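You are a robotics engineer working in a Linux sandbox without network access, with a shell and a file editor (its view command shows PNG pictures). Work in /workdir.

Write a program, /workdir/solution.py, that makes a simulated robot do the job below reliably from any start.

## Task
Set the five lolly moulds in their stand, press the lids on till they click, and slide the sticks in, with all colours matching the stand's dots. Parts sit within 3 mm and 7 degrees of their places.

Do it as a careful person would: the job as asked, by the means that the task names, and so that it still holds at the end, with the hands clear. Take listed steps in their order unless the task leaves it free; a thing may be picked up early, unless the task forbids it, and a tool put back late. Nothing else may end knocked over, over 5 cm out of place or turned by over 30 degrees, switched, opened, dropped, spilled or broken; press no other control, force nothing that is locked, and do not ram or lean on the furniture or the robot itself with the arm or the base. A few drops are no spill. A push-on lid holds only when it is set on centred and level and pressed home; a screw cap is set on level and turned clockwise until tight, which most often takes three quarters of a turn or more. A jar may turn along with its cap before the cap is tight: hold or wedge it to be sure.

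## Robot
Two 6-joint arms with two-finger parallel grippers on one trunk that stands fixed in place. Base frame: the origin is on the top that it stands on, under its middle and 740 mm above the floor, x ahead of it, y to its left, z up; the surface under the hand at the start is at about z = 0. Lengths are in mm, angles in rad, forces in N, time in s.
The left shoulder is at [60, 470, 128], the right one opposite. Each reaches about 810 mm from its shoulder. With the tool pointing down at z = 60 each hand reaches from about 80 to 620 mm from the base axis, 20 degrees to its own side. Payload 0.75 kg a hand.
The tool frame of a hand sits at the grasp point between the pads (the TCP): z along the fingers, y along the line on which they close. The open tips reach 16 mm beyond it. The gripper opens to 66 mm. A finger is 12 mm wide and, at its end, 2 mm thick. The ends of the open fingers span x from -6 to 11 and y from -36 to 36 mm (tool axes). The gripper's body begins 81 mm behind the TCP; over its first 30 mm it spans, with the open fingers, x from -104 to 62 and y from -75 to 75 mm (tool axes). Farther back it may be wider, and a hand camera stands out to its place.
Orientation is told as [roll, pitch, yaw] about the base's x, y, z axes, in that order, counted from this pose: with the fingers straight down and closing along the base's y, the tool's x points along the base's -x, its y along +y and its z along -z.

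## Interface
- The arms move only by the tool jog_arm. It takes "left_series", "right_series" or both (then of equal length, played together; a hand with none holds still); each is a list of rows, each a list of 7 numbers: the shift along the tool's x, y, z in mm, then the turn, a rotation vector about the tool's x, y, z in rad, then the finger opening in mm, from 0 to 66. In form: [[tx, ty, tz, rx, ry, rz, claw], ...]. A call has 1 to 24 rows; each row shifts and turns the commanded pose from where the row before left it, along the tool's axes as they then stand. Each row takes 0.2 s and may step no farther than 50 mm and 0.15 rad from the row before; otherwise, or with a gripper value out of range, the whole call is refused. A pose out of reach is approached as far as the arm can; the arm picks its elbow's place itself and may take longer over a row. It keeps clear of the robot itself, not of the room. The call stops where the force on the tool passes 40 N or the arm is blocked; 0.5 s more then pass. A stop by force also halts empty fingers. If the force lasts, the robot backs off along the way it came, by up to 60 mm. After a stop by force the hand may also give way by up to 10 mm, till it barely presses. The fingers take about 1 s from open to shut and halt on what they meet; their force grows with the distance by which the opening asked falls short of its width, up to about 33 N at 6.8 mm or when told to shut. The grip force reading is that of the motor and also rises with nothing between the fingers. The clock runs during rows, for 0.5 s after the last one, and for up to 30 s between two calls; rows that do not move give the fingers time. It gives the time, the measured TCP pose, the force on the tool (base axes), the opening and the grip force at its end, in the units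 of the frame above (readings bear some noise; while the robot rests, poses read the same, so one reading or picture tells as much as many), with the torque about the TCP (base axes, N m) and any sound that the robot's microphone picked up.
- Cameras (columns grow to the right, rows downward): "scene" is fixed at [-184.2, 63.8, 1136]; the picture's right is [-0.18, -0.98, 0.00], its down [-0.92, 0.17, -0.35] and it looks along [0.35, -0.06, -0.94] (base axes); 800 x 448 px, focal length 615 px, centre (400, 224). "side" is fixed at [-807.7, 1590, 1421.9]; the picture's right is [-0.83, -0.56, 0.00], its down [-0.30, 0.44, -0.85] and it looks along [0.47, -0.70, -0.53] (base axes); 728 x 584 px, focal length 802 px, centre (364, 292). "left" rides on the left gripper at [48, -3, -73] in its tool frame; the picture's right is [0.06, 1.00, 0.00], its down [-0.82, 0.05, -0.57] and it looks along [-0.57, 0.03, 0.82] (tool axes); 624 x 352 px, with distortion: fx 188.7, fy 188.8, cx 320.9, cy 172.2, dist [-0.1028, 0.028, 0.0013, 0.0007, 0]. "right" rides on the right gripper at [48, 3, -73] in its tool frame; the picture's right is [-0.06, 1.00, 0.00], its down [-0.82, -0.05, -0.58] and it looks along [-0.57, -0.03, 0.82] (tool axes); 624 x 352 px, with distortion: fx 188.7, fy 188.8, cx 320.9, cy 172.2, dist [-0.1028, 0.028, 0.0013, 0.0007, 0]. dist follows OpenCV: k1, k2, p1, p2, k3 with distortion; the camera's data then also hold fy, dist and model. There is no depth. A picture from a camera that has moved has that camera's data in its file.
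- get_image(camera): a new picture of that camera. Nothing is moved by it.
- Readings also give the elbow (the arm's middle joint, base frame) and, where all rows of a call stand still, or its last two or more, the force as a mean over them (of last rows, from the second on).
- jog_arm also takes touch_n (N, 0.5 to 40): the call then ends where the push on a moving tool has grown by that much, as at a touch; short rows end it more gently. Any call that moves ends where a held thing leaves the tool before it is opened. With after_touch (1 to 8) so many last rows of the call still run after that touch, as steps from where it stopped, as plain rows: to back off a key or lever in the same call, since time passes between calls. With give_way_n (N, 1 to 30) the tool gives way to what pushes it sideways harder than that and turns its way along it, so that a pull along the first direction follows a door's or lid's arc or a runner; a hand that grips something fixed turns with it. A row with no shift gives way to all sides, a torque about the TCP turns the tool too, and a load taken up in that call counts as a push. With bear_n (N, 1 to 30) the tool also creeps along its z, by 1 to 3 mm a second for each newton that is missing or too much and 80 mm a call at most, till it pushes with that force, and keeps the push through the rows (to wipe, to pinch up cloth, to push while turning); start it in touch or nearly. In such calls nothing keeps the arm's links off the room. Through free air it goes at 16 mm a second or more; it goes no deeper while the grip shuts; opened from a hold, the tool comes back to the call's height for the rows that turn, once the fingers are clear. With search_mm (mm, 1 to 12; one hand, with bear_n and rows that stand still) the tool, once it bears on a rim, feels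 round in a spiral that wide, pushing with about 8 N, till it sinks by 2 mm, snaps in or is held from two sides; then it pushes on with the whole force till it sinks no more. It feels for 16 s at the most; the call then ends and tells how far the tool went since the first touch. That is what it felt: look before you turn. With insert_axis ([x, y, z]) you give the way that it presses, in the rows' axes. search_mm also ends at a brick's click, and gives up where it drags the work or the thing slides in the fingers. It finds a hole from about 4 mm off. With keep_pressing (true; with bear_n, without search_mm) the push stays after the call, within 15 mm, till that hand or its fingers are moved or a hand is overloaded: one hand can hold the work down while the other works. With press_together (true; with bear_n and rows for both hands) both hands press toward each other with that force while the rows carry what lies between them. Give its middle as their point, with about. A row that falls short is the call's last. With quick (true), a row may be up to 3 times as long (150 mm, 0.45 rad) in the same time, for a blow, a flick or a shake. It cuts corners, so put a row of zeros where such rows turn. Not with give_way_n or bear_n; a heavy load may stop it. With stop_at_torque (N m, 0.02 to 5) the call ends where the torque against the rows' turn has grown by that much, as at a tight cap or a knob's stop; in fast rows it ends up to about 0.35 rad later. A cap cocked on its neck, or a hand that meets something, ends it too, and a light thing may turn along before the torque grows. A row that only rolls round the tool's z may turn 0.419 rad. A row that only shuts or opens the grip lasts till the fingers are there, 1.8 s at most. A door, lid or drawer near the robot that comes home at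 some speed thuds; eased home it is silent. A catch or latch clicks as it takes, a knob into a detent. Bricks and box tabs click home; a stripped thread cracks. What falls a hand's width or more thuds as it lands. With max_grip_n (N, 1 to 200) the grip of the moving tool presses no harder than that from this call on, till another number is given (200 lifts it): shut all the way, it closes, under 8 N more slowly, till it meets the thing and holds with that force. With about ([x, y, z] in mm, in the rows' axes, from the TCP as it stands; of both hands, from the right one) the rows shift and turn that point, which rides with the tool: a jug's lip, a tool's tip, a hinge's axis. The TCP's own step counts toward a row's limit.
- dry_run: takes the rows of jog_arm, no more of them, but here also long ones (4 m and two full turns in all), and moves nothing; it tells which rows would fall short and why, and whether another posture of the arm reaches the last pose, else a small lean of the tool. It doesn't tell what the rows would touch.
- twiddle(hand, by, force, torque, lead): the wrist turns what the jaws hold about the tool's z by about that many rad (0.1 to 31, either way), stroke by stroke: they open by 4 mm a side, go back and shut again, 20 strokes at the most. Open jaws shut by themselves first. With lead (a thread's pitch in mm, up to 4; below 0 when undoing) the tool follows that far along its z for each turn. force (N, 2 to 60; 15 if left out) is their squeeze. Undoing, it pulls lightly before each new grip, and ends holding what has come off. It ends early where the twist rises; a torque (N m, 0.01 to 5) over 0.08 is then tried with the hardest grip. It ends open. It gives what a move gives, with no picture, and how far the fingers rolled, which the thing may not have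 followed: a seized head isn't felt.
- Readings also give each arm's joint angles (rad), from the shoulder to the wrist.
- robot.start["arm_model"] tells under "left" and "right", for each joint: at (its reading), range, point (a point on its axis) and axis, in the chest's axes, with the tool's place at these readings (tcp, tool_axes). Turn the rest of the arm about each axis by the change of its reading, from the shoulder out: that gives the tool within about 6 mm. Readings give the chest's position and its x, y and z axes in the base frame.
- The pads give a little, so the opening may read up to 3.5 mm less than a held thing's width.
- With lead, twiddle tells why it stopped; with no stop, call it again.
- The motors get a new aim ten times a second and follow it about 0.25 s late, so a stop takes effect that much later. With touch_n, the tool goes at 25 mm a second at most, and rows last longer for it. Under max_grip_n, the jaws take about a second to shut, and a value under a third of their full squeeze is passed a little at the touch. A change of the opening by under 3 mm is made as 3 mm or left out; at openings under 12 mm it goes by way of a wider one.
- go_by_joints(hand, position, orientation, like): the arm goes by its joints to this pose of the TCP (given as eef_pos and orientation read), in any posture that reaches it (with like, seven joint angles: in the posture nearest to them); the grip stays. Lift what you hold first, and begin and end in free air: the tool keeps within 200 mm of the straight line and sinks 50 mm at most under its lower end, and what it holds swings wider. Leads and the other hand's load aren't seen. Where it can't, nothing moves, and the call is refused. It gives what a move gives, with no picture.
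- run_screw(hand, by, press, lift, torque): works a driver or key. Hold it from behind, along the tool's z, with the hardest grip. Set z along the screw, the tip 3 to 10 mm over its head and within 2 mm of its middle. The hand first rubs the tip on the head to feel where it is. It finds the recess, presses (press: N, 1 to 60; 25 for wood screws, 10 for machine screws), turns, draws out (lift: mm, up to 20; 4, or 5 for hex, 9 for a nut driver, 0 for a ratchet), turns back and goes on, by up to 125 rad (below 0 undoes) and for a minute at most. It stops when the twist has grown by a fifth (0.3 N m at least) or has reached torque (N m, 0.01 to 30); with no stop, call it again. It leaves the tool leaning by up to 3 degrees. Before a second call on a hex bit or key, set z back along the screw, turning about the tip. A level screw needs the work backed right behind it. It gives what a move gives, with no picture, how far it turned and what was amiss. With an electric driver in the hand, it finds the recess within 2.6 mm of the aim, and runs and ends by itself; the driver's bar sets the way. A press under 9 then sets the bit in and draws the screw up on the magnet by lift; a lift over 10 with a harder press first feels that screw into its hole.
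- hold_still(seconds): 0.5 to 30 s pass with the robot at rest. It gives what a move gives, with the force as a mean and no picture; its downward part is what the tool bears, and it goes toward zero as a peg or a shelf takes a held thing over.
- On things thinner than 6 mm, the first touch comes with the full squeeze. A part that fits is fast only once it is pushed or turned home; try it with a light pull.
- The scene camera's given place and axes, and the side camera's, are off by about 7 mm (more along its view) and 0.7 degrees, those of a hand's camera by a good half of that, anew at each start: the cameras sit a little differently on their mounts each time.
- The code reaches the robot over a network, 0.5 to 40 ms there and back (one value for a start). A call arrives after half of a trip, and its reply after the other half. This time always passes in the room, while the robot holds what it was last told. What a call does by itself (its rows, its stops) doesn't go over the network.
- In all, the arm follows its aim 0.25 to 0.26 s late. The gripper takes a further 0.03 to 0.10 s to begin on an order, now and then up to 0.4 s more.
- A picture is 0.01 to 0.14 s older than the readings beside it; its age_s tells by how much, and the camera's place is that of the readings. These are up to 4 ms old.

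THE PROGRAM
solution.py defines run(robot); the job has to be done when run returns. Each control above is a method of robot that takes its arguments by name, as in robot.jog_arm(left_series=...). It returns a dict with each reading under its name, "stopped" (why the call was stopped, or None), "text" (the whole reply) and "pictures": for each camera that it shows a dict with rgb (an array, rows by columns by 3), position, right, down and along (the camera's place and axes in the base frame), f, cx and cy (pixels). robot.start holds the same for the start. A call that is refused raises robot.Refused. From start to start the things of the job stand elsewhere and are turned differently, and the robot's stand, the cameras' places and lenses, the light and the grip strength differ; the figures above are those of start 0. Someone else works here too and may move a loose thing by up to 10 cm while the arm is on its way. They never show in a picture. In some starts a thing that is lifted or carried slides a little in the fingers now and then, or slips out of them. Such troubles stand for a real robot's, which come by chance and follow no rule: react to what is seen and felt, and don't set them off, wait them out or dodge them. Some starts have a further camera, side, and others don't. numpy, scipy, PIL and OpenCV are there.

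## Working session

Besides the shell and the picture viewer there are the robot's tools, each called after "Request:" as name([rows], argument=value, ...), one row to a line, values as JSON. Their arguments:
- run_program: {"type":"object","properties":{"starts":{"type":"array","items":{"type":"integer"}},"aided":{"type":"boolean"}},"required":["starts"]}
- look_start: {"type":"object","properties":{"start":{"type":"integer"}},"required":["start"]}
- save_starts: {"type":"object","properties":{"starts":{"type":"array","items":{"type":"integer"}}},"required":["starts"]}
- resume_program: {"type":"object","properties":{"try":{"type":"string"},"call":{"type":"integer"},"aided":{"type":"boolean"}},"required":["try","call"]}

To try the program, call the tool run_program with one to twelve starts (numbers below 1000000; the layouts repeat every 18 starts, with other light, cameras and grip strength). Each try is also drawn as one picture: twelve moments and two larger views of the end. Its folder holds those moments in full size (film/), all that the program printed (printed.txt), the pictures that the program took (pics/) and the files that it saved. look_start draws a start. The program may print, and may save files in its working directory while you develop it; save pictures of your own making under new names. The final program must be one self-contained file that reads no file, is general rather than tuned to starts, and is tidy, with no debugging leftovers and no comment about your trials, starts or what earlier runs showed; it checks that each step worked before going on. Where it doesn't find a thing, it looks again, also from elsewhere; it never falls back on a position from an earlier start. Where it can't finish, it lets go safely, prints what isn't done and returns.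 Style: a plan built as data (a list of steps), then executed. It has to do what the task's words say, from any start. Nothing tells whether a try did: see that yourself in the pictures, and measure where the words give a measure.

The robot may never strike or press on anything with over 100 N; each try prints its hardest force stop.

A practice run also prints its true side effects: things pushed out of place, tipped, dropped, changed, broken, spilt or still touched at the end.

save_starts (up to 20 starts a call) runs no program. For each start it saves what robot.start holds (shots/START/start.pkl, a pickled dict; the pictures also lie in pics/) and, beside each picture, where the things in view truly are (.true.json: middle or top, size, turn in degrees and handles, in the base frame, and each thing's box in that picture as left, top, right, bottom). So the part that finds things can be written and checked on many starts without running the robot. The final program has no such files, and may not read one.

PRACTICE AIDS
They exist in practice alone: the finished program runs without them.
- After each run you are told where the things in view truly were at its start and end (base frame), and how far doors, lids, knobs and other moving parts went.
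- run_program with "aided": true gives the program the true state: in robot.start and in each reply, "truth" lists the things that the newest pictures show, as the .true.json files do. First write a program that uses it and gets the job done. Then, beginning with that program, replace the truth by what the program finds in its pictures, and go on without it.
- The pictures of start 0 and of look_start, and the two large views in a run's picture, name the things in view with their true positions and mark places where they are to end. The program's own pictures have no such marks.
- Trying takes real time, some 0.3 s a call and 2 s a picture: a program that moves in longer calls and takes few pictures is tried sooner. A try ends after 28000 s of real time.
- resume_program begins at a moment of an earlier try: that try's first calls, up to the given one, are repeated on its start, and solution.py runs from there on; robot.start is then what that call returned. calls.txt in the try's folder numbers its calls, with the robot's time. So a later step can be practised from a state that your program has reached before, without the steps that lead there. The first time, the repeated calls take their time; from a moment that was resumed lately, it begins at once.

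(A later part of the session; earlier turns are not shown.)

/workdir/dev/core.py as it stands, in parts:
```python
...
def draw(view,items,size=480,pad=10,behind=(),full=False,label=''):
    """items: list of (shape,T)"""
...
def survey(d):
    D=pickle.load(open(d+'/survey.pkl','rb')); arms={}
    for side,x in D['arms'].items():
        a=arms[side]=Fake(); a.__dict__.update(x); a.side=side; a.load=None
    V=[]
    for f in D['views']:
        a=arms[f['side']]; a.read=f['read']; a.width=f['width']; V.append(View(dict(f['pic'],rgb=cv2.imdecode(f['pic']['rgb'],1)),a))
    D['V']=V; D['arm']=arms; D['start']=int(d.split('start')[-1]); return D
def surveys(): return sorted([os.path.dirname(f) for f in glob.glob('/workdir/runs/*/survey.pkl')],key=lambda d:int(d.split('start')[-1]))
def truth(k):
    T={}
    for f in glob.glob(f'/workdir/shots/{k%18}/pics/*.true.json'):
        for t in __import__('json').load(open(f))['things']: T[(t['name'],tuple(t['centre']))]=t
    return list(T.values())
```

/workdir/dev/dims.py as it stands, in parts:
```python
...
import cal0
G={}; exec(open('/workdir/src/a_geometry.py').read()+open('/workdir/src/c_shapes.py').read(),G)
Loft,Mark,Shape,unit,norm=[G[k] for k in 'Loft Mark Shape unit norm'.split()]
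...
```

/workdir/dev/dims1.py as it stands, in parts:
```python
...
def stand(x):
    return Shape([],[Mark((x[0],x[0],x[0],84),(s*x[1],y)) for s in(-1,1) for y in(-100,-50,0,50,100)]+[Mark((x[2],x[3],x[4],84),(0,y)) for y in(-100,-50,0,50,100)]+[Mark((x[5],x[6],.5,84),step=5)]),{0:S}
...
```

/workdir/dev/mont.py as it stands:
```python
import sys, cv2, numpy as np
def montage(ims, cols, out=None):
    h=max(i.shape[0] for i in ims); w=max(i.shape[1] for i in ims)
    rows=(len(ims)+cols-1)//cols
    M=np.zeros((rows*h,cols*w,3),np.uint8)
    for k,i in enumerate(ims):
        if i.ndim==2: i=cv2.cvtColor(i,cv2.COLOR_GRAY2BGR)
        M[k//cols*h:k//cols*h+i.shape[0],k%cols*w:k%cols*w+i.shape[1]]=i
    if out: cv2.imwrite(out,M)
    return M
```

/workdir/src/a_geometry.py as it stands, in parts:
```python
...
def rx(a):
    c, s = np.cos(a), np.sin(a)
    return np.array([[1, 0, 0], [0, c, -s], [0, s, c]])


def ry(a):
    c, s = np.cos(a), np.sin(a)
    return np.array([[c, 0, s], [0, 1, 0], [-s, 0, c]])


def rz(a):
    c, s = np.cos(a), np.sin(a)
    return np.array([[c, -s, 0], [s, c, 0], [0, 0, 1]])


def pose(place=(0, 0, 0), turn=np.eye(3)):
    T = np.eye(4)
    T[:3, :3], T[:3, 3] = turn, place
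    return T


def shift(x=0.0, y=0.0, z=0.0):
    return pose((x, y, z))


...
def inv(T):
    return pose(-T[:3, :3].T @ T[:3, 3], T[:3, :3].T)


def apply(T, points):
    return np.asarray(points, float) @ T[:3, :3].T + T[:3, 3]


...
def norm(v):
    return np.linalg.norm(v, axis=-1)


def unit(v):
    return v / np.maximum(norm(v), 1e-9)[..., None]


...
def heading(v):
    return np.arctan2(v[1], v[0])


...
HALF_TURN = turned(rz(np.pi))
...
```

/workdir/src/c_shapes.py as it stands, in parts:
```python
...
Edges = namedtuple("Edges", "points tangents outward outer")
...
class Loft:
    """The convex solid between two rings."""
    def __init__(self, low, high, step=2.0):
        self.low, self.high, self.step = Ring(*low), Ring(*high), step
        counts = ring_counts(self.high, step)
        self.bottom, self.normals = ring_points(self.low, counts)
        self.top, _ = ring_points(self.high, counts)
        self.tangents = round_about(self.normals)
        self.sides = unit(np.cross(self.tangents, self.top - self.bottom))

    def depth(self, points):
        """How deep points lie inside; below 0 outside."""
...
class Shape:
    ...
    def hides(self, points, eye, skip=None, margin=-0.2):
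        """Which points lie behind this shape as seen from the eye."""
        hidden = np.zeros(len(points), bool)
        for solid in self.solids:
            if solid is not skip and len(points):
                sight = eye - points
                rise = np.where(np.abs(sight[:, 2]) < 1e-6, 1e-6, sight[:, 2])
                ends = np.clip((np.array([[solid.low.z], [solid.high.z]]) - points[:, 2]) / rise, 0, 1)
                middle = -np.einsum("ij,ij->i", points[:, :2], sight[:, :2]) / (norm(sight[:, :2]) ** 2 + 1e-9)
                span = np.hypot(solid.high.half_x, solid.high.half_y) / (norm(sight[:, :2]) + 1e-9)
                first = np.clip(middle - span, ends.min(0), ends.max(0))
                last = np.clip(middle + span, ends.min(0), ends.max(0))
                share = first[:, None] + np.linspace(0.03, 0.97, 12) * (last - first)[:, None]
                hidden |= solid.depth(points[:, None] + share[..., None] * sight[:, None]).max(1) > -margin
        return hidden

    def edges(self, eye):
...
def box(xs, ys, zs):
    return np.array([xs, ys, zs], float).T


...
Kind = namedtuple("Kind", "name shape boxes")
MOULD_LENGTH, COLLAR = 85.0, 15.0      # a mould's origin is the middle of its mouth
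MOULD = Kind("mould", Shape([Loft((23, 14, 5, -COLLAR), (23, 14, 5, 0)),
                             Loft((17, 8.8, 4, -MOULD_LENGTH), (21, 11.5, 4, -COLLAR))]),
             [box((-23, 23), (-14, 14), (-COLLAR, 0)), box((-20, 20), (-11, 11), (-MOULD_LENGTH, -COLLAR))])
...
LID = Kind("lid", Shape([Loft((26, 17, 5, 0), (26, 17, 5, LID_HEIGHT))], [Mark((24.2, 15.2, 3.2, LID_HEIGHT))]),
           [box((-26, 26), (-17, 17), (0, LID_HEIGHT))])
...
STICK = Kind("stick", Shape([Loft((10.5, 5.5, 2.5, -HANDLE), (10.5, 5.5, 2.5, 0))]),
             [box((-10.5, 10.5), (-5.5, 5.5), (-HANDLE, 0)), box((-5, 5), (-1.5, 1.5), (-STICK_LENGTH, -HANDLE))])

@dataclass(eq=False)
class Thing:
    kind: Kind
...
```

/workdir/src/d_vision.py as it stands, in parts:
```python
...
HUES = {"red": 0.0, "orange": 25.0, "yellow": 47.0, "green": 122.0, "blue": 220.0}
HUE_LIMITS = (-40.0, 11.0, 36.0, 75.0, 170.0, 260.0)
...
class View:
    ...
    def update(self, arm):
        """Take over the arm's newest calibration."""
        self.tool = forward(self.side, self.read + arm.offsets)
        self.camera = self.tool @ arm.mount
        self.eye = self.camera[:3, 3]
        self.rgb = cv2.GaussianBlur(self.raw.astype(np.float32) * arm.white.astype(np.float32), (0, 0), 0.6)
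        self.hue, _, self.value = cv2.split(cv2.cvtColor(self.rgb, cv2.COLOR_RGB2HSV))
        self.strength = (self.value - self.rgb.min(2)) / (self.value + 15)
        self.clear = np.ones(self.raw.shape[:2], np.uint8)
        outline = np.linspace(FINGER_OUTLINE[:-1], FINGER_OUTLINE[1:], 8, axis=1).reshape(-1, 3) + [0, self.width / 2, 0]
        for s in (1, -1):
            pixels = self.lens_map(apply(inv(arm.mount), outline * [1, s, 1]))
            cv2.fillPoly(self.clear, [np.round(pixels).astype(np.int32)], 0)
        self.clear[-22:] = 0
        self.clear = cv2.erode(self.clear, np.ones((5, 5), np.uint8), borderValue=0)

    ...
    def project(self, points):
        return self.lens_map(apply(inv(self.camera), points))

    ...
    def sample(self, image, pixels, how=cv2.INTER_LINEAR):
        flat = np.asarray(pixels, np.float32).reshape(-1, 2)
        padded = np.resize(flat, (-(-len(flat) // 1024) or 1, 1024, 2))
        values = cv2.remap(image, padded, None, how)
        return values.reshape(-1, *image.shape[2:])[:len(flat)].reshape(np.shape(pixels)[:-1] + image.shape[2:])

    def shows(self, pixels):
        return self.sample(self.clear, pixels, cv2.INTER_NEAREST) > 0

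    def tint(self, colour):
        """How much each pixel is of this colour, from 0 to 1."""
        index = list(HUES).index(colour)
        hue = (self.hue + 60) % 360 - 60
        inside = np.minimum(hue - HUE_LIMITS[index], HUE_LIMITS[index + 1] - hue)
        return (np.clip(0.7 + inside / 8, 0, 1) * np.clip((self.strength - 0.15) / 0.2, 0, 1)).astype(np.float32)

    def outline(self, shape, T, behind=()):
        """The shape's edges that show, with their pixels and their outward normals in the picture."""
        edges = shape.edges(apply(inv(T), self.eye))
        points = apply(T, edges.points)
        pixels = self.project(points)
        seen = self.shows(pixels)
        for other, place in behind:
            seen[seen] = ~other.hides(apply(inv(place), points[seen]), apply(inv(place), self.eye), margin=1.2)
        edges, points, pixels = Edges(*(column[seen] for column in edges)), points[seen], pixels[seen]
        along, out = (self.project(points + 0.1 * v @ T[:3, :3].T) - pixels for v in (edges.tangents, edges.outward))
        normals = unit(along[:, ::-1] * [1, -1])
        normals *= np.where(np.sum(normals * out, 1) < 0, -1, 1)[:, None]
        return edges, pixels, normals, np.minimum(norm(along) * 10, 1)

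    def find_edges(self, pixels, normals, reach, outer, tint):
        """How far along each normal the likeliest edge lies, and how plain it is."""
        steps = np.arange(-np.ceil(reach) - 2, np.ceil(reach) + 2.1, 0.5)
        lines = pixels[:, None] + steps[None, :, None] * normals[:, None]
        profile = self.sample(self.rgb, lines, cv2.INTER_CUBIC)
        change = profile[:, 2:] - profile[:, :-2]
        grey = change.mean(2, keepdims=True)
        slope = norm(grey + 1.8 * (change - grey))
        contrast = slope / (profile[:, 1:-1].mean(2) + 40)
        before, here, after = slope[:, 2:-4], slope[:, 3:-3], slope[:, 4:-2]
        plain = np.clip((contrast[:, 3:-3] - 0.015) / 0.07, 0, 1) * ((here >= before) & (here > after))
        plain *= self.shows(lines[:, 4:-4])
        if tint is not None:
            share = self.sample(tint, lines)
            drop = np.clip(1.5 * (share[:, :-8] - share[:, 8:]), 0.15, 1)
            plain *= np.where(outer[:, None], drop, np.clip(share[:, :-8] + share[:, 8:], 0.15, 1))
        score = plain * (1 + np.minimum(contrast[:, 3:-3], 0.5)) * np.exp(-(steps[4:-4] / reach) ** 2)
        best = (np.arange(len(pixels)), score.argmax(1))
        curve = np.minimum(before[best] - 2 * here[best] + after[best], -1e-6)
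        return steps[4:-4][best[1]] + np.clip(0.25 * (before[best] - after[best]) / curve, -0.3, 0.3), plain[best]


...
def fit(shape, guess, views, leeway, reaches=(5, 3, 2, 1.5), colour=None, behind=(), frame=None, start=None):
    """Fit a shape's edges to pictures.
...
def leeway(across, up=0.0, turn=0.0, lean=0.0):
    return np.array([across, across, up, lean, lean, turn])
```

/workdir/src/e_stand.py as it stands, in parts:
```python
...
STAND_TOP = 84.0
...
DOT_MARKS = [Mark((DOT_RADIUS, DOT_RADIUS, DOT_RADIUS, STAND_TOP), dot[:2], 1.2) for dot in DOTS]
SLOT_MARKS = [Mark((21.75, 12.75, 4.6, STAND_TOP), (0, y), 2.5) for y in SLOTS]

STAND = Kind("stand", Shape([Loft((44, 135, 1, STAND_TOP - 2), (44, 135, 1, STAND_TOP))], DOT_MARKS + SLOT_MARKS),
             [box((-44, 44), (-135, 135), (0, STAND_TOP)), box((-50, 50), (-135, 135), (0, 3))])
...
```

View /workdir/v/a.png

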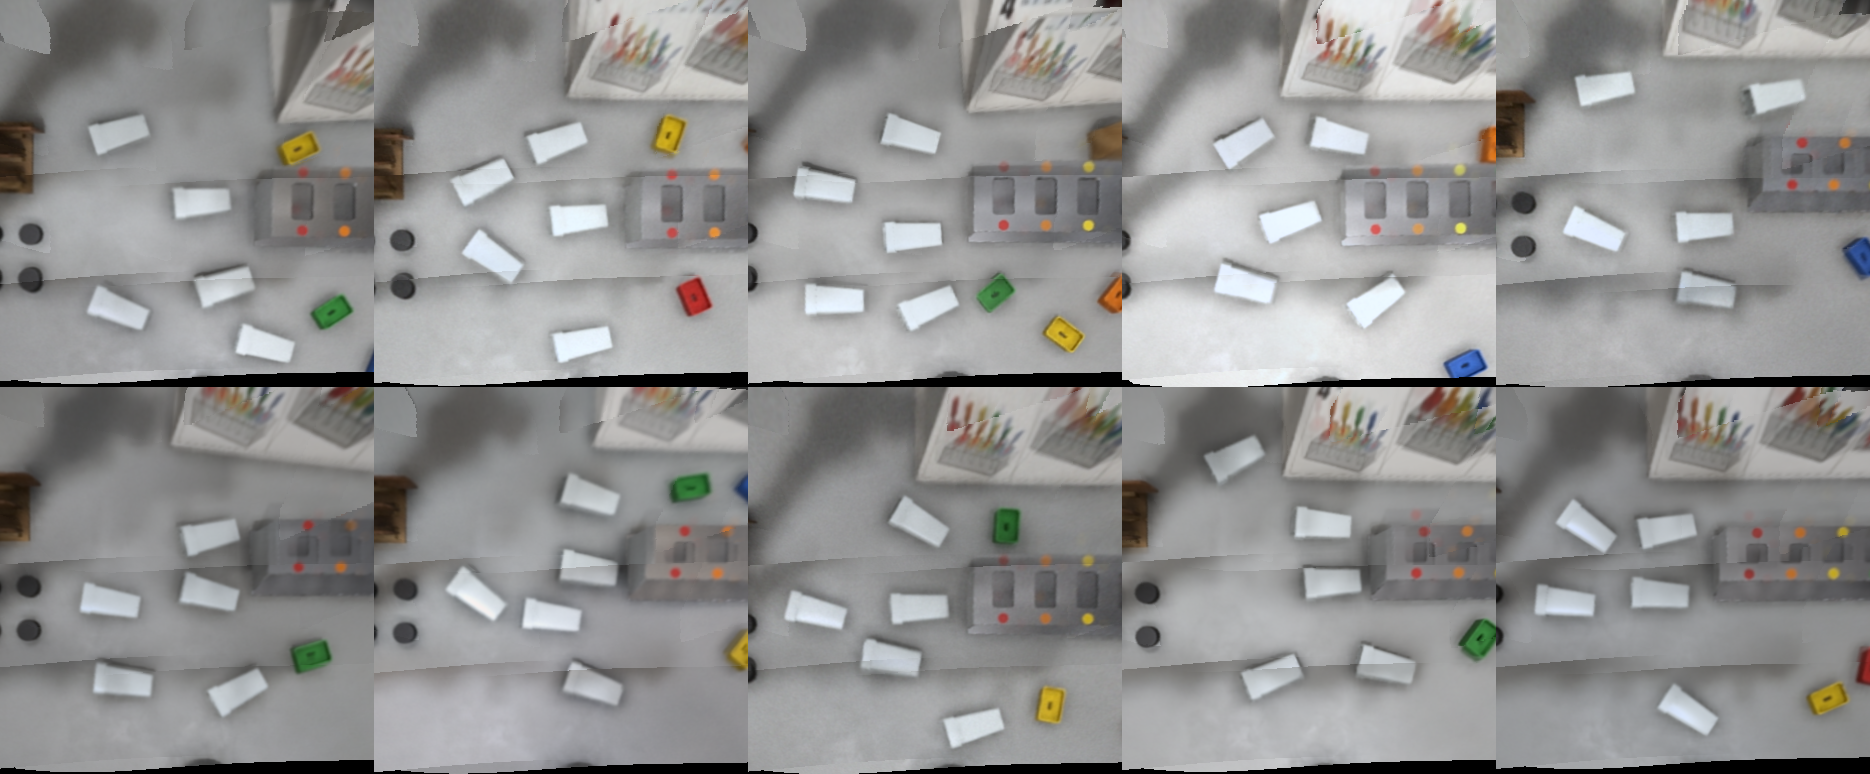

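View /workdir/v/b.png

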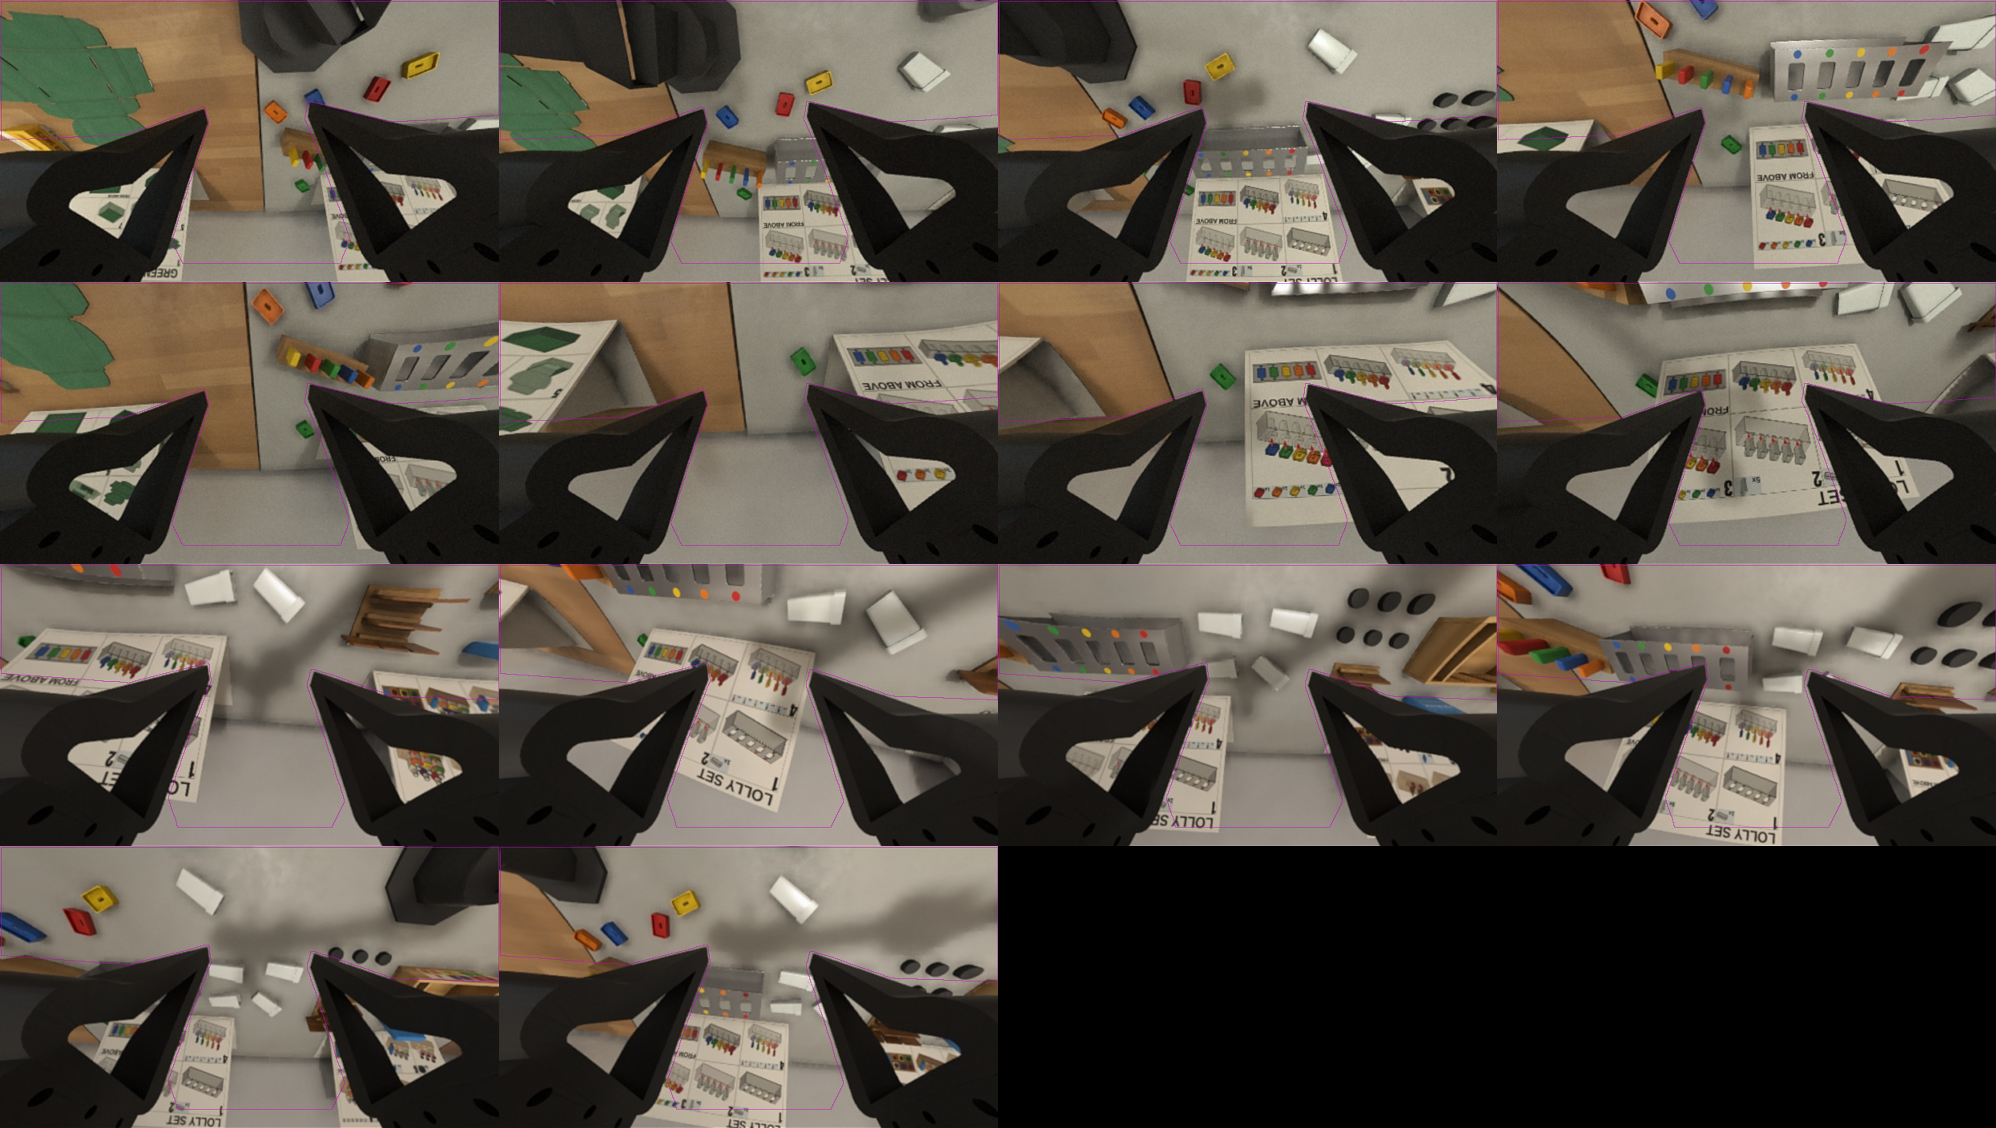

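```bash
cd /workdir && python3 - <<'E'
p='/workdir/src/d_vision.py'; s=open(p).read()
a=s.index('    def tint(self'); b=s.index('    def outline(self')
s=s[:a]+'''    def tint(self, colour):
        """How much each pixel is of this colour, from 0 to 1. With no colour: how light and grey it is."""
        if colour not in self.tints:
            if colour is None:
                share = 3.5 * np.log(self.rgb.min(2) + 25)
            else:
                index, hue = list(HUES).index(colour), (self.hue + 60) % 360 - 60
                inside = np.minimum(hue - HUE_LIMITS[index], HUE_LIMITS[index + 1] - hue)
                share = np.clip(0.7 + inside / 8, 0, 1) * np.clip((self.strength - 0.12) / 0.6, 0, 1)
            self.tints[colour] = share.astype(np.float32)
        return self.tints[colour]

    def sees(self, points, things, margin=1.2):
        """Which points lie in the picture, and behind neither the fingers nor these things."""
        seen = self.shows(self.project(points))
        for thing in things:
            to_own = inv(thing.pose)
            seen[seen] = ~thing.kind.shape.hides(apply(to_own, points[seen]), apply(to_own, self.eye), margin=margin)
        return seen

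'''+s[b:]
s=s.replace('''        pixels = self.project(points)
        seen = self.shows(pixels)
        for other, place in behind:
            seen[seen] = ~other.hides(apply(inv(place), points[seen]), apply(inv(place), self.eye), margin=1.2)
        edges, points, pixels = Edges(*(column[seen] for column in edges)), points[seen], pixels[seen]
''','''        seen = self.sees(points, behind)
        edges, points = Edges(*(column[seen] for column in edges)), points[seen]
        pixels = self.project(points)
''')
s=s.replace("        self.clear = np.ones(self.raw.shape[:2], np.uint8)","        self.tints, self.clear = {}, np.ones(self.raw.shape[:2], np.uint8)")
s=s.replace("drop = np.clip(1.5 * (share[:, :-8] - share[:, 8:]), 0.15, 1)","drop = np.clip(2.5 * (share[:, :-8] - share[:, 8:]), 0.15, 1)")
s=s.replace("np.clip(share[:, :-8] + share[:, 8:], 0.15, 1)","np.clip(2 * (share[:, :-8] + share[:, 8:]), 0.15, 1)")
open(p,'w').write(s)
p='/workdir/src/c_shapes.py'; s=open(p).read()
s=s.replace('''        hidden = np.zeros(len(points), bool)
        for solid in self.solids:
            if solid is not skip and len(points):
                sight = eye - points
                rise = np.where(np.abs(sight[:, 2]) < 1e-6, 1e-6, sight[:, 2])
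                ends = np.clip((np.array([[solid.low.z], [solid.high.z]]) - points[:, 2]) / rise, 0, 1)
                middle = -np.einsum("ij,ij->i", points[:, :2], sight[:, :2]) / (norm(sight[:, :2]) ** 2 + 1e-9)
                span = np.hypot(solid.high.half_x, solid.high.half_y) / (norm(sight[:, :2]) + 1e-9)
                first = np.clip(middle - span, ends.min(0), ends.max(0))
                last = np.clip(middle + span, ends.min(0), ends.max(0))
                share = first[:, None] + np.linspace(0.03, 0.97, 12) * (last - first)[:, None]
                hidden |= solid.depth(points[:, None] + share[..., None] * sight[:, None]).max(1) > -margin
        return hidden
''','''        hidden, sight = np.zeros(len(points), bool), eye - points + 1e-9
        for solid in self.solids:
            if solid is not skip:
                ends = (solid.bounds[:, None] + np.array([-margin, margin])[:, None, None] - points) / sight
                first, last = np.maximum(ends.min(0).max(1), 0), np.minimum(ends.max(0).min(1), 1)
                near = first < last
                if near.any():
                    share = first[near, None] + np.linspace(0.04, 0.96, 9) * (last - first)[near, None]
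                    hidden[near] |= solid.depth(points[near, None] + share[..., None] * sight[near, None]).max(1) > -margin
        return hidden
''')
s=s.replace('''        self.sides = unit(np.cross(self.tangents, self.top - self.bottom))
''','''        self.sides = unit(np.cross(self.tangents, self.top - self.bottom))
        self.bounds = np.array([f(np.r_[self.bottom, self.top], axis=0) for f in (np.min, np.max)])
''')
s=s.replace('''@dataclass(eq=False)
class Thing:''','''STICK_TOP, HOLDER_TOP, STICK_PITCH = 109.0, 64.0, 34.0
HOLDER = Kind("stick holder", Shape([Loft((22, 83, 1, 0), (22, 83, 1, HOLDER_TOP), 5)]),
              [box((-22, 22), (-83, 83), (0, HOLDER_TOP))])

CARD = Kind("card", Shape([Loft((148.5, 210, 1, -1.5), (148.5, 210, 1, 0), 16)]),     # its z points out of its face
            [box((-149, 149), (-211, 211), (-60, 0)), box((-80, 70), (-211, 211), (-130, -60))])


@dataclass(eq=False)
class Thing:''')
open(p,'w').write(s)
p='/workdir/src/e_stand.py'; s=open(p).read()
s=s.replace("Shape([Loft((44, 135, 1, STAND_TOP - 2), (44, 135, 1, STAND_TOP))], DOT_MARKS + SLOT_MARKS)","Shape([Loft((44, 135, 1, STAND_TOP - 2), (44, 135, 1, STAND_TOP), 8)]\n                            + [Loft((44, 135, 1, 0), (44, 135, 1, 3), 8)], DOT_MARKS + SLOT_MARKS)") if 0 else s
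s=s.replace("Shape([Loft((44, 135, 1, STAND_TOP - 2), (44, 135, 1, STAND_TOP))], DOT_MARKS + SLOT_MARKS)","Shape([Loft((44, 135, 1, 0), (44, 135, 1, STAND_TOP), 8)])")
open(p,'w').write(s)
E
cat > src/f_finding.py <<'E'


# ---------------------------------------------------------------- finding things

# A way for a part to rest: its pose when its middle is over the origin, the turn after which it looks the same
# again, and the height and radius of the patch that it makes when seen from above.
Rest = namedtuple("Rest", "kind pose period height radius")
MOULD_LYING = Rest(MOULD, pose((0, 0, 12), rx(0.07 - np.pi / 2)) @ shift(z=MOULD_LENGTH / 2), 2 * np.pi, 22.0, 15.0)
LID_UPRIGHT = Rest(LID, np.eye(4), np.pi, 11.0, 13.0)
STICK_STANDING = Rest(STICK, shift(z=STICK_TOP), np.pi, 92.0, 6.0)
CARD_LEANING = pose((0, 0, 1), ry(-np.pi / 3)) @ shift(x=148.5)
TABLE = np.array([(-60.0, -660.0), (660.0, 300.0)])


def grid(low, high, step):
    xs, ys = (np.arange(a, b + step / 2, step) for a, b in zip(low, high))
    return np.stack(np.meshgrid(xs, ys, [0.0], indexing="ij"), -1)[:, :, 0]


def scan(shape, poses, shifts, views, colour=None, behind=(), depth=1.5):
    """Of these poses, moved by these shifts, the one whose silhouette stands out best; and how well it does."""
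    best = (-np.inf, None)
    for T in poses:
        total, count = np.zeros(len(shifts)), np.zeros(len(shifts))
        for view in views:
            edges = shape.edges(apply(inv(T), view.eye))
            edges = Edges(*(column[edges.outer][::2] for column in edges))
            points, normals = apply(T, edges.points), view.normals(edges, T)[0]
            pixels = view.project(points + shifts[:, None])
            inner, outer = (view.sample(view.tint(colour), pixels + side * normals) for side in (-depth, depth))
            seen = view.shows(pixels) & (view.sees(points, behind) if behind else True)
            total += np.sum(np.clip(2 * (inner - outer), -1, 1) * seen, 1)
            count += seen.sum(1)
        scores = total / (count + 20)
        best = max(best, (scores.max(), pose(shifts[scores.argmax()]) @ T), key=lambda pair: pair[0])
    return best


def patches(rest, colour, views, behind, region):
    """Places where these views, laid over one another from above, show a patch like the part's; the plainest first."""
    step = 3.0
    points = grid(*region, step) + [0, 0, rest.height]
    total, count = np.zeros(points.shape[:2]), np.zeros(points.shape[:2])
    for view in views:
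        seen = view.sees(points.reshape(-1, 3), behind).reshape(total.shape).astype(np.float32)
        image = view.sample(view.tint(colour), view.project(points)) * seen
        narrow, wide = ([cv2.GaussianBlur(layer, (0, 0), size * rest.radius / step) for layer in (image, seen)]
                        for size in (0.7, 2.0))
        weight = seen * narrow[1] ** 2 * unit(view.eye - points)[..., 2].clip(0) ** 4
        total += weight * (narrow[0] / (narrow[1] + 1e-6) - wide[0] / (wide[1] + 1e-6)).clip(-0.1, 0.6)
        count += weight
    plain = (total / (count + 0.1)).astype(np.float32)
    width = 2 * int(1.6 * rest.radius / step) + 1
    peaks = (plain > 0.06) & (plain == cv2.dilate(plain, np.ones((width, width), np.uint8)))
    return points[peaks][np.argsort(-plain[peaks])]


def best_views(views, place, behind, count=3):
    """The views that show this place from nearest and most from above."""
    about = place + np.array([(0, 0, 0), (18, 0, 0), (-18, 0, 0), (0, 18, 0), (0, -18, 0)])
    merits = [view.sees(about, behind).mean() ** 2 * (view.eye - place)[2] / norm(view.eye - place) ** 2.5 for view in views]
    return [views[k] for k in np.argsort(merits)[::-1][:count] if merits[k] > 0.25 * max(merits)]


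def fit_resting(rest, guess, views, colour, behind, across=6.0, reaches=(4, 3, 2, 1.5)):
    middle = guess @ inv(rest.pose)
    return fit(rest.kind.shape, guess, views, leeway(across, 1.5, across / 40, 0.01), reaches, colour, behind,
               frame=middle @ shift(z=rest.height))


def find(rest, colour, views, behind, region=TABLE, most=1):
    """Parts that rest in this way, as fits, the best first."""
    found = []
    for place in patches(rest, colour, views, behind, region)[:2 * most + 1]:
        showing = best_views(views, place, behind)
        if not showing or any(norm((other.pose @ inv(rest.pose))[:2, 3] - place[:2]) < 2.4 * rest.radius for other in found):
            continue
        poses = [pose(place * [1, 1, 0], rz(turn)) @ rest.pose for turn in np.arange(0, np.pi, np.pi / 14)]
        span = 1.2 * rest.radius
        score, T = scan(rest.kind.shape, poses, grid((-span, -span), (span, span), 3.0).reshape(-1, 3), showing, colour, behind)
        if score > 0.15:
            twins = [T, T @ inv(rest.pose) @ HALF_TURN @ rest.pose][:round(rest.period / np.pi)]
            best = max((fit_resting(rest, twin, showing, colour, behind) for twin in twins), key=lambda result: result.match)
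            found += [best] if best.match > 0.5 and best.count > 30 else []
    return sorted(found, key=lambda result: -result.match)[:most]


def find_card(views, stand):
    """The instruction card, which leans back somewhere beyond the stand."""
    middle = apply(stand.pose, (220, 0, 0))
    showing = best_views(views, middle + [40, 0, 70], [stand], 6)
    poses = [pose(middle, rz(turn)) @ CARD_LEANING for turn in np.arange(-0.24, 0.25, 0.03)]
    score, T = scan(CARD.shape, poses, grid((-150, -160), (110, 160), 7.0).reshape(-1, 3), showing, depth=3.0)
    result = fit(CARD.shape, T, showing, leeway(8, 1, 0.04, 0.005), (6, 4, 2), frame=T @ inv(CARD_LEANING))
    return result, score
E
python3 - <<'E'
p='/workdir/src/d_vision.py'; s=open(p).read()
a=s.index('    def outline(self'); b=s.index('    def find_edges')
s=s[:a]+'''    def normals(self, edges, T):
        """The edges' outward normals in the picture, and how many pixels of edge each stands for, up to one."""
        points = apply(T, edges.points)
        along, out = (self.project(points + 0.1 * v @ T[:3, :3].T) - self.project(points) for v in (edges.tangents, edges.outward))
        normals = unit(along[:, ::-1] * [1, -1])
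        return normals * np.where(np.sum(normals * out, 1) < 0, -1, 1)[:, None], np.minimum(norm(along) * 20, 1)

    def outline(self, shape, T, behind=()):
        """The shape's edges that show, with their pixels, normals and weights."""
        edges = shape.edges(apply(inv(T), self.eye))
        seen = self.sees(apply(T, edges.points), behind)
        edges = Edges(*(column[seen] for column in edges))
        return edges, self.project(apply(T, edges.points)), *self.normals(edges, T)

'''+s[b:]
open(p,'w').write(s)
E
cat > dev/t8.py <<'E'
exec(open('/workdir/dev/core.py').read())
ims=[]
for d in surveys():
    D=survey(d); V=D['V'][D['ncal']:]; stand=Thing(STAND,D['stand']); t=time.time()
    r,score=find_card(V,stand); B=r.pose@inv(CARD_LEANING); print(D['start'],'card',B[:3,3].round(),'%.3f m %.2f s %.2f'%(heading(B[:3,0]),r.match,score),'t %.1f'%(time.time()-t))
    ims.append(draw(V[6],[(CARD.shape,r.pose)],size=230,full=True)); ims.append(draw(V[9],[(CARD.shape,r.pose)],size=230,full=True))
montage(ims,4,'v/a.png')
E
python3 dev/t8.py
```

```text
0 card [ 452. -334.    5.] 0.052 m 0.77 s 0.59 t 0.7
1 card [ 479. -204.    3.] -0.006 m 0.87 s 0.63 t 0.9
2 card [ 472. -245.    2.] 0.068 m 0.54 s 0.60 t 0.9
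3 card [ 480. -151.    3.] 0.001 m 0.81 s 0.70 t 0.9
4 card [ 550. -166.    1.] 0.011 m 0.75 s 0.59 t 0.4
5 card [ 517. -168.    2.] -0.115 m 0.62 s 0.63 t 0.6
6 card [ 537. -246.    2.] -0.017 m 0.85 s 0.58 t 0.6
7 card [ 485. -166.    3.] -0.004 m 0.82 s 0.75 t 0.9
8 card [ 489. -155.    3.] -0.012 m 0.87 s 0.63 t 0.8
9 card [ 491. -141.    2.] 0.011 m 0.82 s 0.74 t 0.6
```

View /workdir/v/a.png

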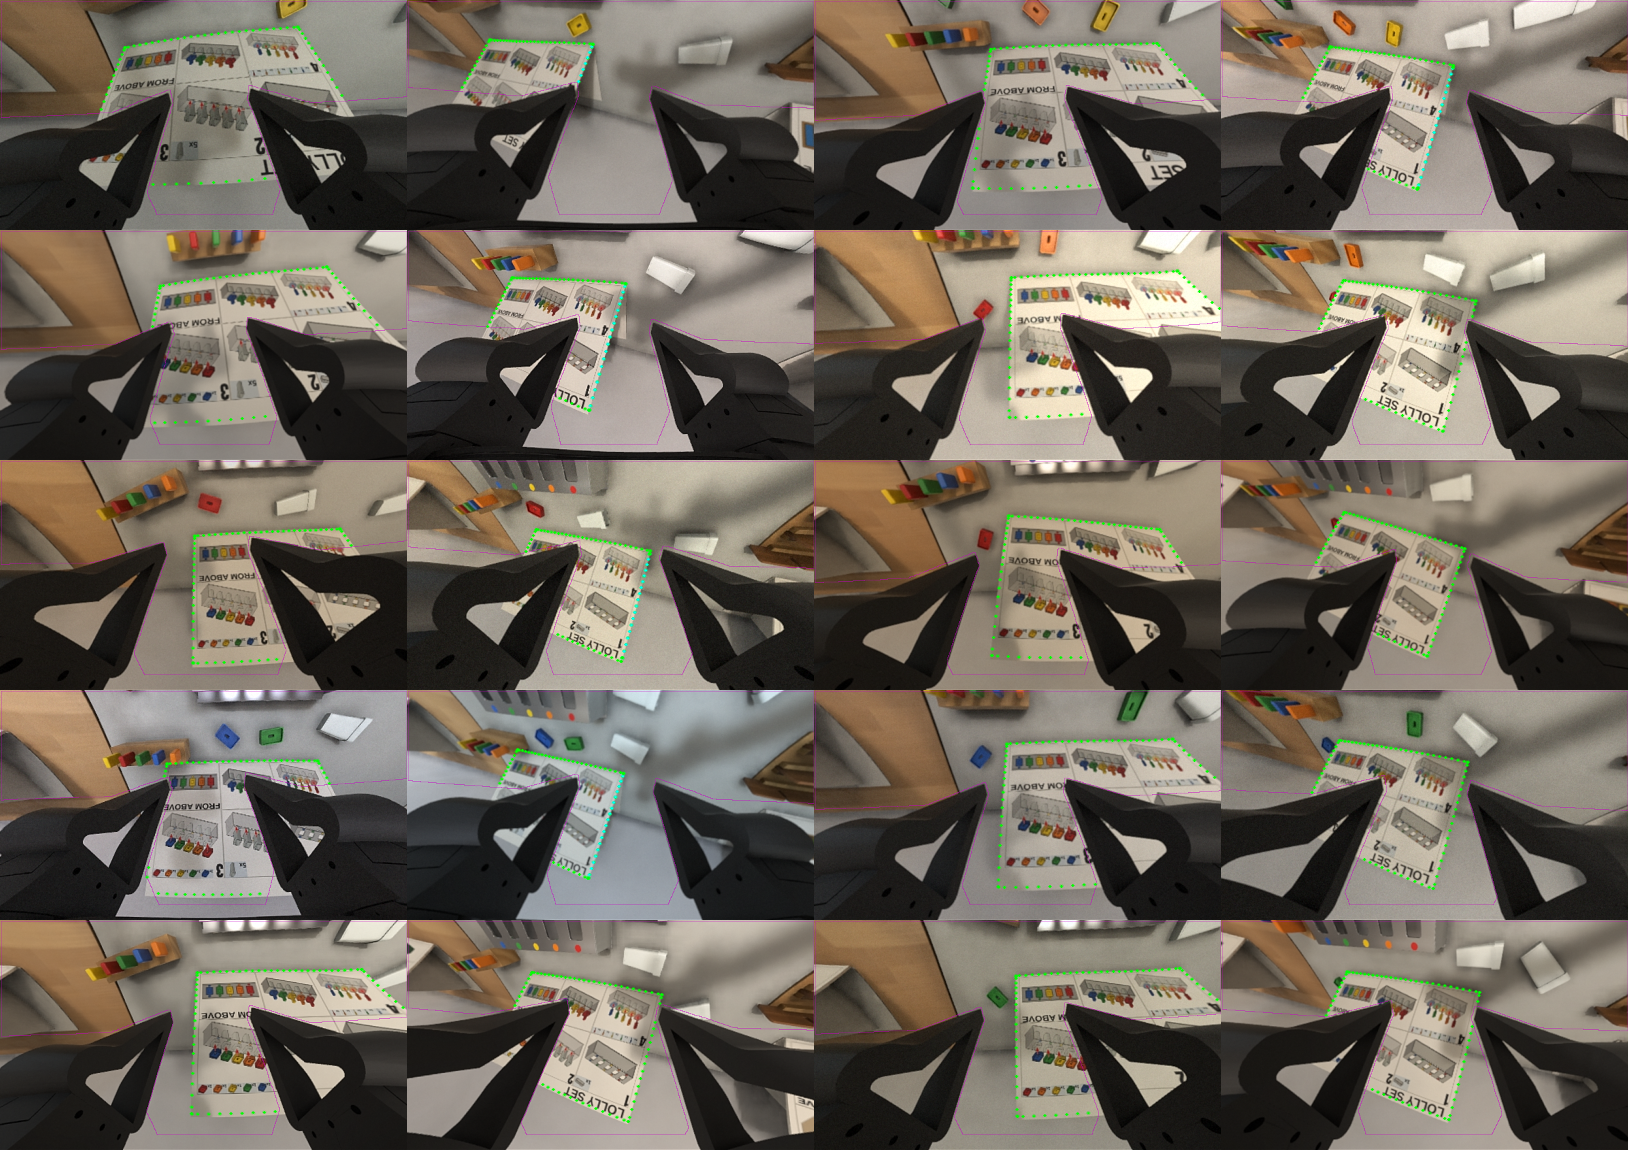

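```bash
cd /workdir && python3 - <<'E'
p='/workdir/src/f_finding.py'; s=open(p).read()
s=s.replace("pose((0, 0, 1), ry(-np.pi / 3))","pose((0, 0, 3), ry(-np.pi / 3))")
s=s.replace('''    result = fit(CARD.shape, T, showing, leeway(8, 1, 0.04, 0.005), (6, 4, 2), frame=T @ inv(CARD_LEANING))
    return result, score
''','''    result = fit(CARD.shape, T, showing, leeway(8, 1, 0.04, 0.005), (6, 4, 2), frame=T @ inv(CARD_LEANING))
    return Thing(CARD, result.pose) if score > 0.3 else None
''')
open(p,'w').write(s)
E
cat > dev/t8.py <<'E'
exec(open('/workdir/dev/core.py').read())
def err(r,rest,name,TR):
    B=r.pose@inv(rest.pose); c=min((t for t in TR if t['name']==name),key=lambda t:norm(B[:2,3]-t['centre'][:2]))
    a=(np.degrees(heading(B[:3,1]))-c['yaw']+np.degrees(rest.period)/2)%np.degrees(rest.period)-np.degrees(rest.period)/2
    return '%.0f/%.1f/%.0f°/%.2f'%(norm(B[:2,3]-c['centre'][:2]),B[2,3],a,r.match)
for d in surveys():
    D=survey(d); V=D['V'][D['ncal']:]; stand=Thing(STAND,D['stand']); TR=truth(D['start']); t=time.time()
    card=find_card(V,stand); behind=[stand,card]; R=[v for v in V if v.side=='right']; L=[v for v in V if v.side=='left']
    print(D['start'],'M',*[err(r,MOULD_LYING,'lolly mould',TR) for r in find(MOULD_LYING,None,L,behind,most=6)],'t %.1f'%(time.time()-t))
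    print('  L',*['+'.join(err(r,LID_UPRIGHT,'mould lid',TR) for r in find(LID_UPRIGHT,c,R,behind,most=2)) or '--' for c in HUES],'t %.1f'%(time.time()-t))
    print('  S',*['+'.join(err(r,STICK_STANDING,'lolly stick',TR) for r in find(STICK_STANDING,c,R,behind,most=2)) or '--' for c in HUES],'t %.1f'%(time.time()-t))
E
python3 dev/t8.py
```

```text
0 M 4/-0.1/-1°/0.77 7/-0.1/-1°/0.77 3/-0.5/-0°/0.76 5/-0.7/-0°/0.72 6/-0.7/-0°/0.67 t 2.3
  L 10/-0.4/1°/0.81 8/0.5/-1°/0.85+420/-0.1/64°/0.71 9/-0.8/-1°/0.81 5/1.1/-1°/0.82 7/1.4/-1°/0.76 t 4.6
  S 13/-0.9/-3°/0.85 11/-0.9/-2°/0.90 13/-1.3/-0°/0.80 12/-0.9/-0°/0.91 11/-0.5/4°/0.90 t 6.4
1 M 7/-0.6/0°/0.78 7/-0.8/0°/0.73 7/-0.4/0°/0.72 7/-0.9/1°/0.71 t 2.6
  L 6/-1.0/-0°/0.77 5/-0.7/1°/0.75 6/-0.6/-0°/0.73 5/-1.3/-0°/0.85 5/-1.2/0°/0.77 t 4.7
  S 5/-1.7/3°/0.81 4/-1.9/-0°/0.91 4/-2.2/-1°/0.80 4/-0.9/2°/0.89 4/-1.8/1°/0.88 t 6.4
2 M 3/1.8/0°/0.86 3/1.6/0°/0.83 4/0.5/0°/0.82 3/1.9/-0°/0.80 3/0.8/0°/0.74 t 2.2
  L 3/-1.6/-0°/0.63 3/-2.2/-1°/0.65 4/-3.1/2°/0.62 6/-4.4/1°/0.70 1/-0.1/-1°/0.67 t 4.2
  S 3/-0.6/-2°/0.58 4/0.5/-7°/0.51 3/-1.1/-3°/0.64 2/0.3/-3°/0.60 3/0.4/-5°/0.60 t 5.9
3 M 4/-2.3/1°/0.79 3/-0.9/1°/0.79 6/-2.1/0°/0.77 4/-1.0/0°/0.66 16/-1.8/1°/0.57 t 2.6
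  L 8/-1.0/1°/0.82 4/-1.7/1°/0.70 4/-0.7/-0°/0.73 5/-0.3/0°/0.76 2/0.4/1°/0.67 t 4.4
  S 3/0.0/9°/0.73 4/-2.2/-1°/0.96 5/-0.7/1°/0.92 5/-1.7/-2°/0.76 4/-1.7/-4°/0.75 t 5.9
4 M 1/-2.8/-1°/0.78 1/-0.7/-0°/0.75 2/-1.2/0°/0.69 1/-1.4/-1°/0.69 2/-1.2/-1°/0.61 t 2.1
  L 0/-1.2/1°/0.70 5/-0.0/-0°/0.69+585/0.0/-35°/0.50 3/-1.1/-2°/0.80 2/-0.4/-0°/0.69 3/-0.3/-0°/0.75 t 4.0
  S 2/-0.6/-1°/0.69 2/-0.5/-0°/0.73+276/-0.0/-87°/0.70 1/-0.3/-2°/0.69+274/0.1/-37°/0.54 2/0.9/-3°/0.67+194/0.0/26°/0.61 0/-0.8/-4°/0.73 t 5.5
5 M 6/-0.4/0°/0.79 7/0.5/-0°/0.78 7/0.6/0°/0.69 6/0.5/0°/0.57 t 2.2
  L 4/-0.7/-1°/0.76 5/-1.6/0°/0.76+513/-0.1/74°/0.51 4/-0.2/1°/0.76 4/0.3/-0°/0.74 4/-0.4/-0°/0.74 t 4.0
  S 4/-0.3/-7°/0.64 6/-0.3/-5°/0.81 4/-0.7/-2°/0.69 6/-0.0/-3°/0.69 5/1.0/2°/0.60 t 5.7
6 M 5/-2.3/-0°/0.75 6/-2.2/-1°/0.73 4/-2.5/-1°/0.69 6/-2.7/-1°/0.62 4/-1.7/0°/0.61 t 2.0
  L 6/-0.8/-1°/0.77 8/-2.1/-1°/0.84 5/-0.2/-1°/0.90 8/0.1/0°/0.80 9/-0.8/-0°/0.81 t 4.1
  S 9/-1.9/-1°/0.81 9/-1.9/-3°/0.90 9/-2.1/-1°/0.82 9/-2.0/1°/0.82 9/-2.1/-6°/0.89 t 5.8
7 M 6/-0.9/-1°/0.82 4/-1.8/-0°/0.80 4/-0.4/-0°/0.74 4/-2.1/-0°/0.73 5/-0.6/-0°/0.72 t 2.3
  L 5/0.5/1°/0.73 5/0.0/-0°/0.85 4/0.2/-0°/0.73 4/-1.0/-0°/0.84 5/-0.8/-1°/0.84 t 4.2
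  S 5/-1.0/-1°/0.91 5/-0.7/3°/0.90 5/-0.3/-1°/0.87 5/-1.0/-3°/0.86 5/-0.8/-4°/0.81 t 5.9
8 M 5/-1.2/0°/0.82 3/-0.8/0°/0.74 3/-0.4/0°/0.71 4/-1.4/-0°/0.70 7/0.2/0°/0.65 t 2.5
  L 4/-0.0/1°/0.81 4/-0.4/-0°/0.87 5/-0.3/1°/0.86 4/-0.2/0°/0.90 4/-0.2/-0°/0.80 t 4.6
  S 5/-0.4/-5°/0.86 6/-1.2/-0°/0.92 6/-0.9/-1°/0.87 6/-1.0/-1°/0.90 6/-0.5/5°/0.88 t 6.3
9 M 4/0.8/0°/0.80 5/0.1/1°/0.79 3/-0.6/0°/0.73 4/-0.3/0°/0.73 4/-0.2/0°/0.71 t 2.1
  L 4/0.0/0°/0.83 3/-0.0/0°/0.80 4/-0.7/0°/0.75 4/-1.4/0°/0.89 4/0.2/0°/0.86 t 4.2
  S 4/-1.2/-4°/0.87 4/-0.9/3°/0.80+128/0.2/-31°/0.51 3/-1.2/-1°/0.90 3/-1.3/-1°/0.92 4/-1.1/-0°/0.88 t 5.9
```

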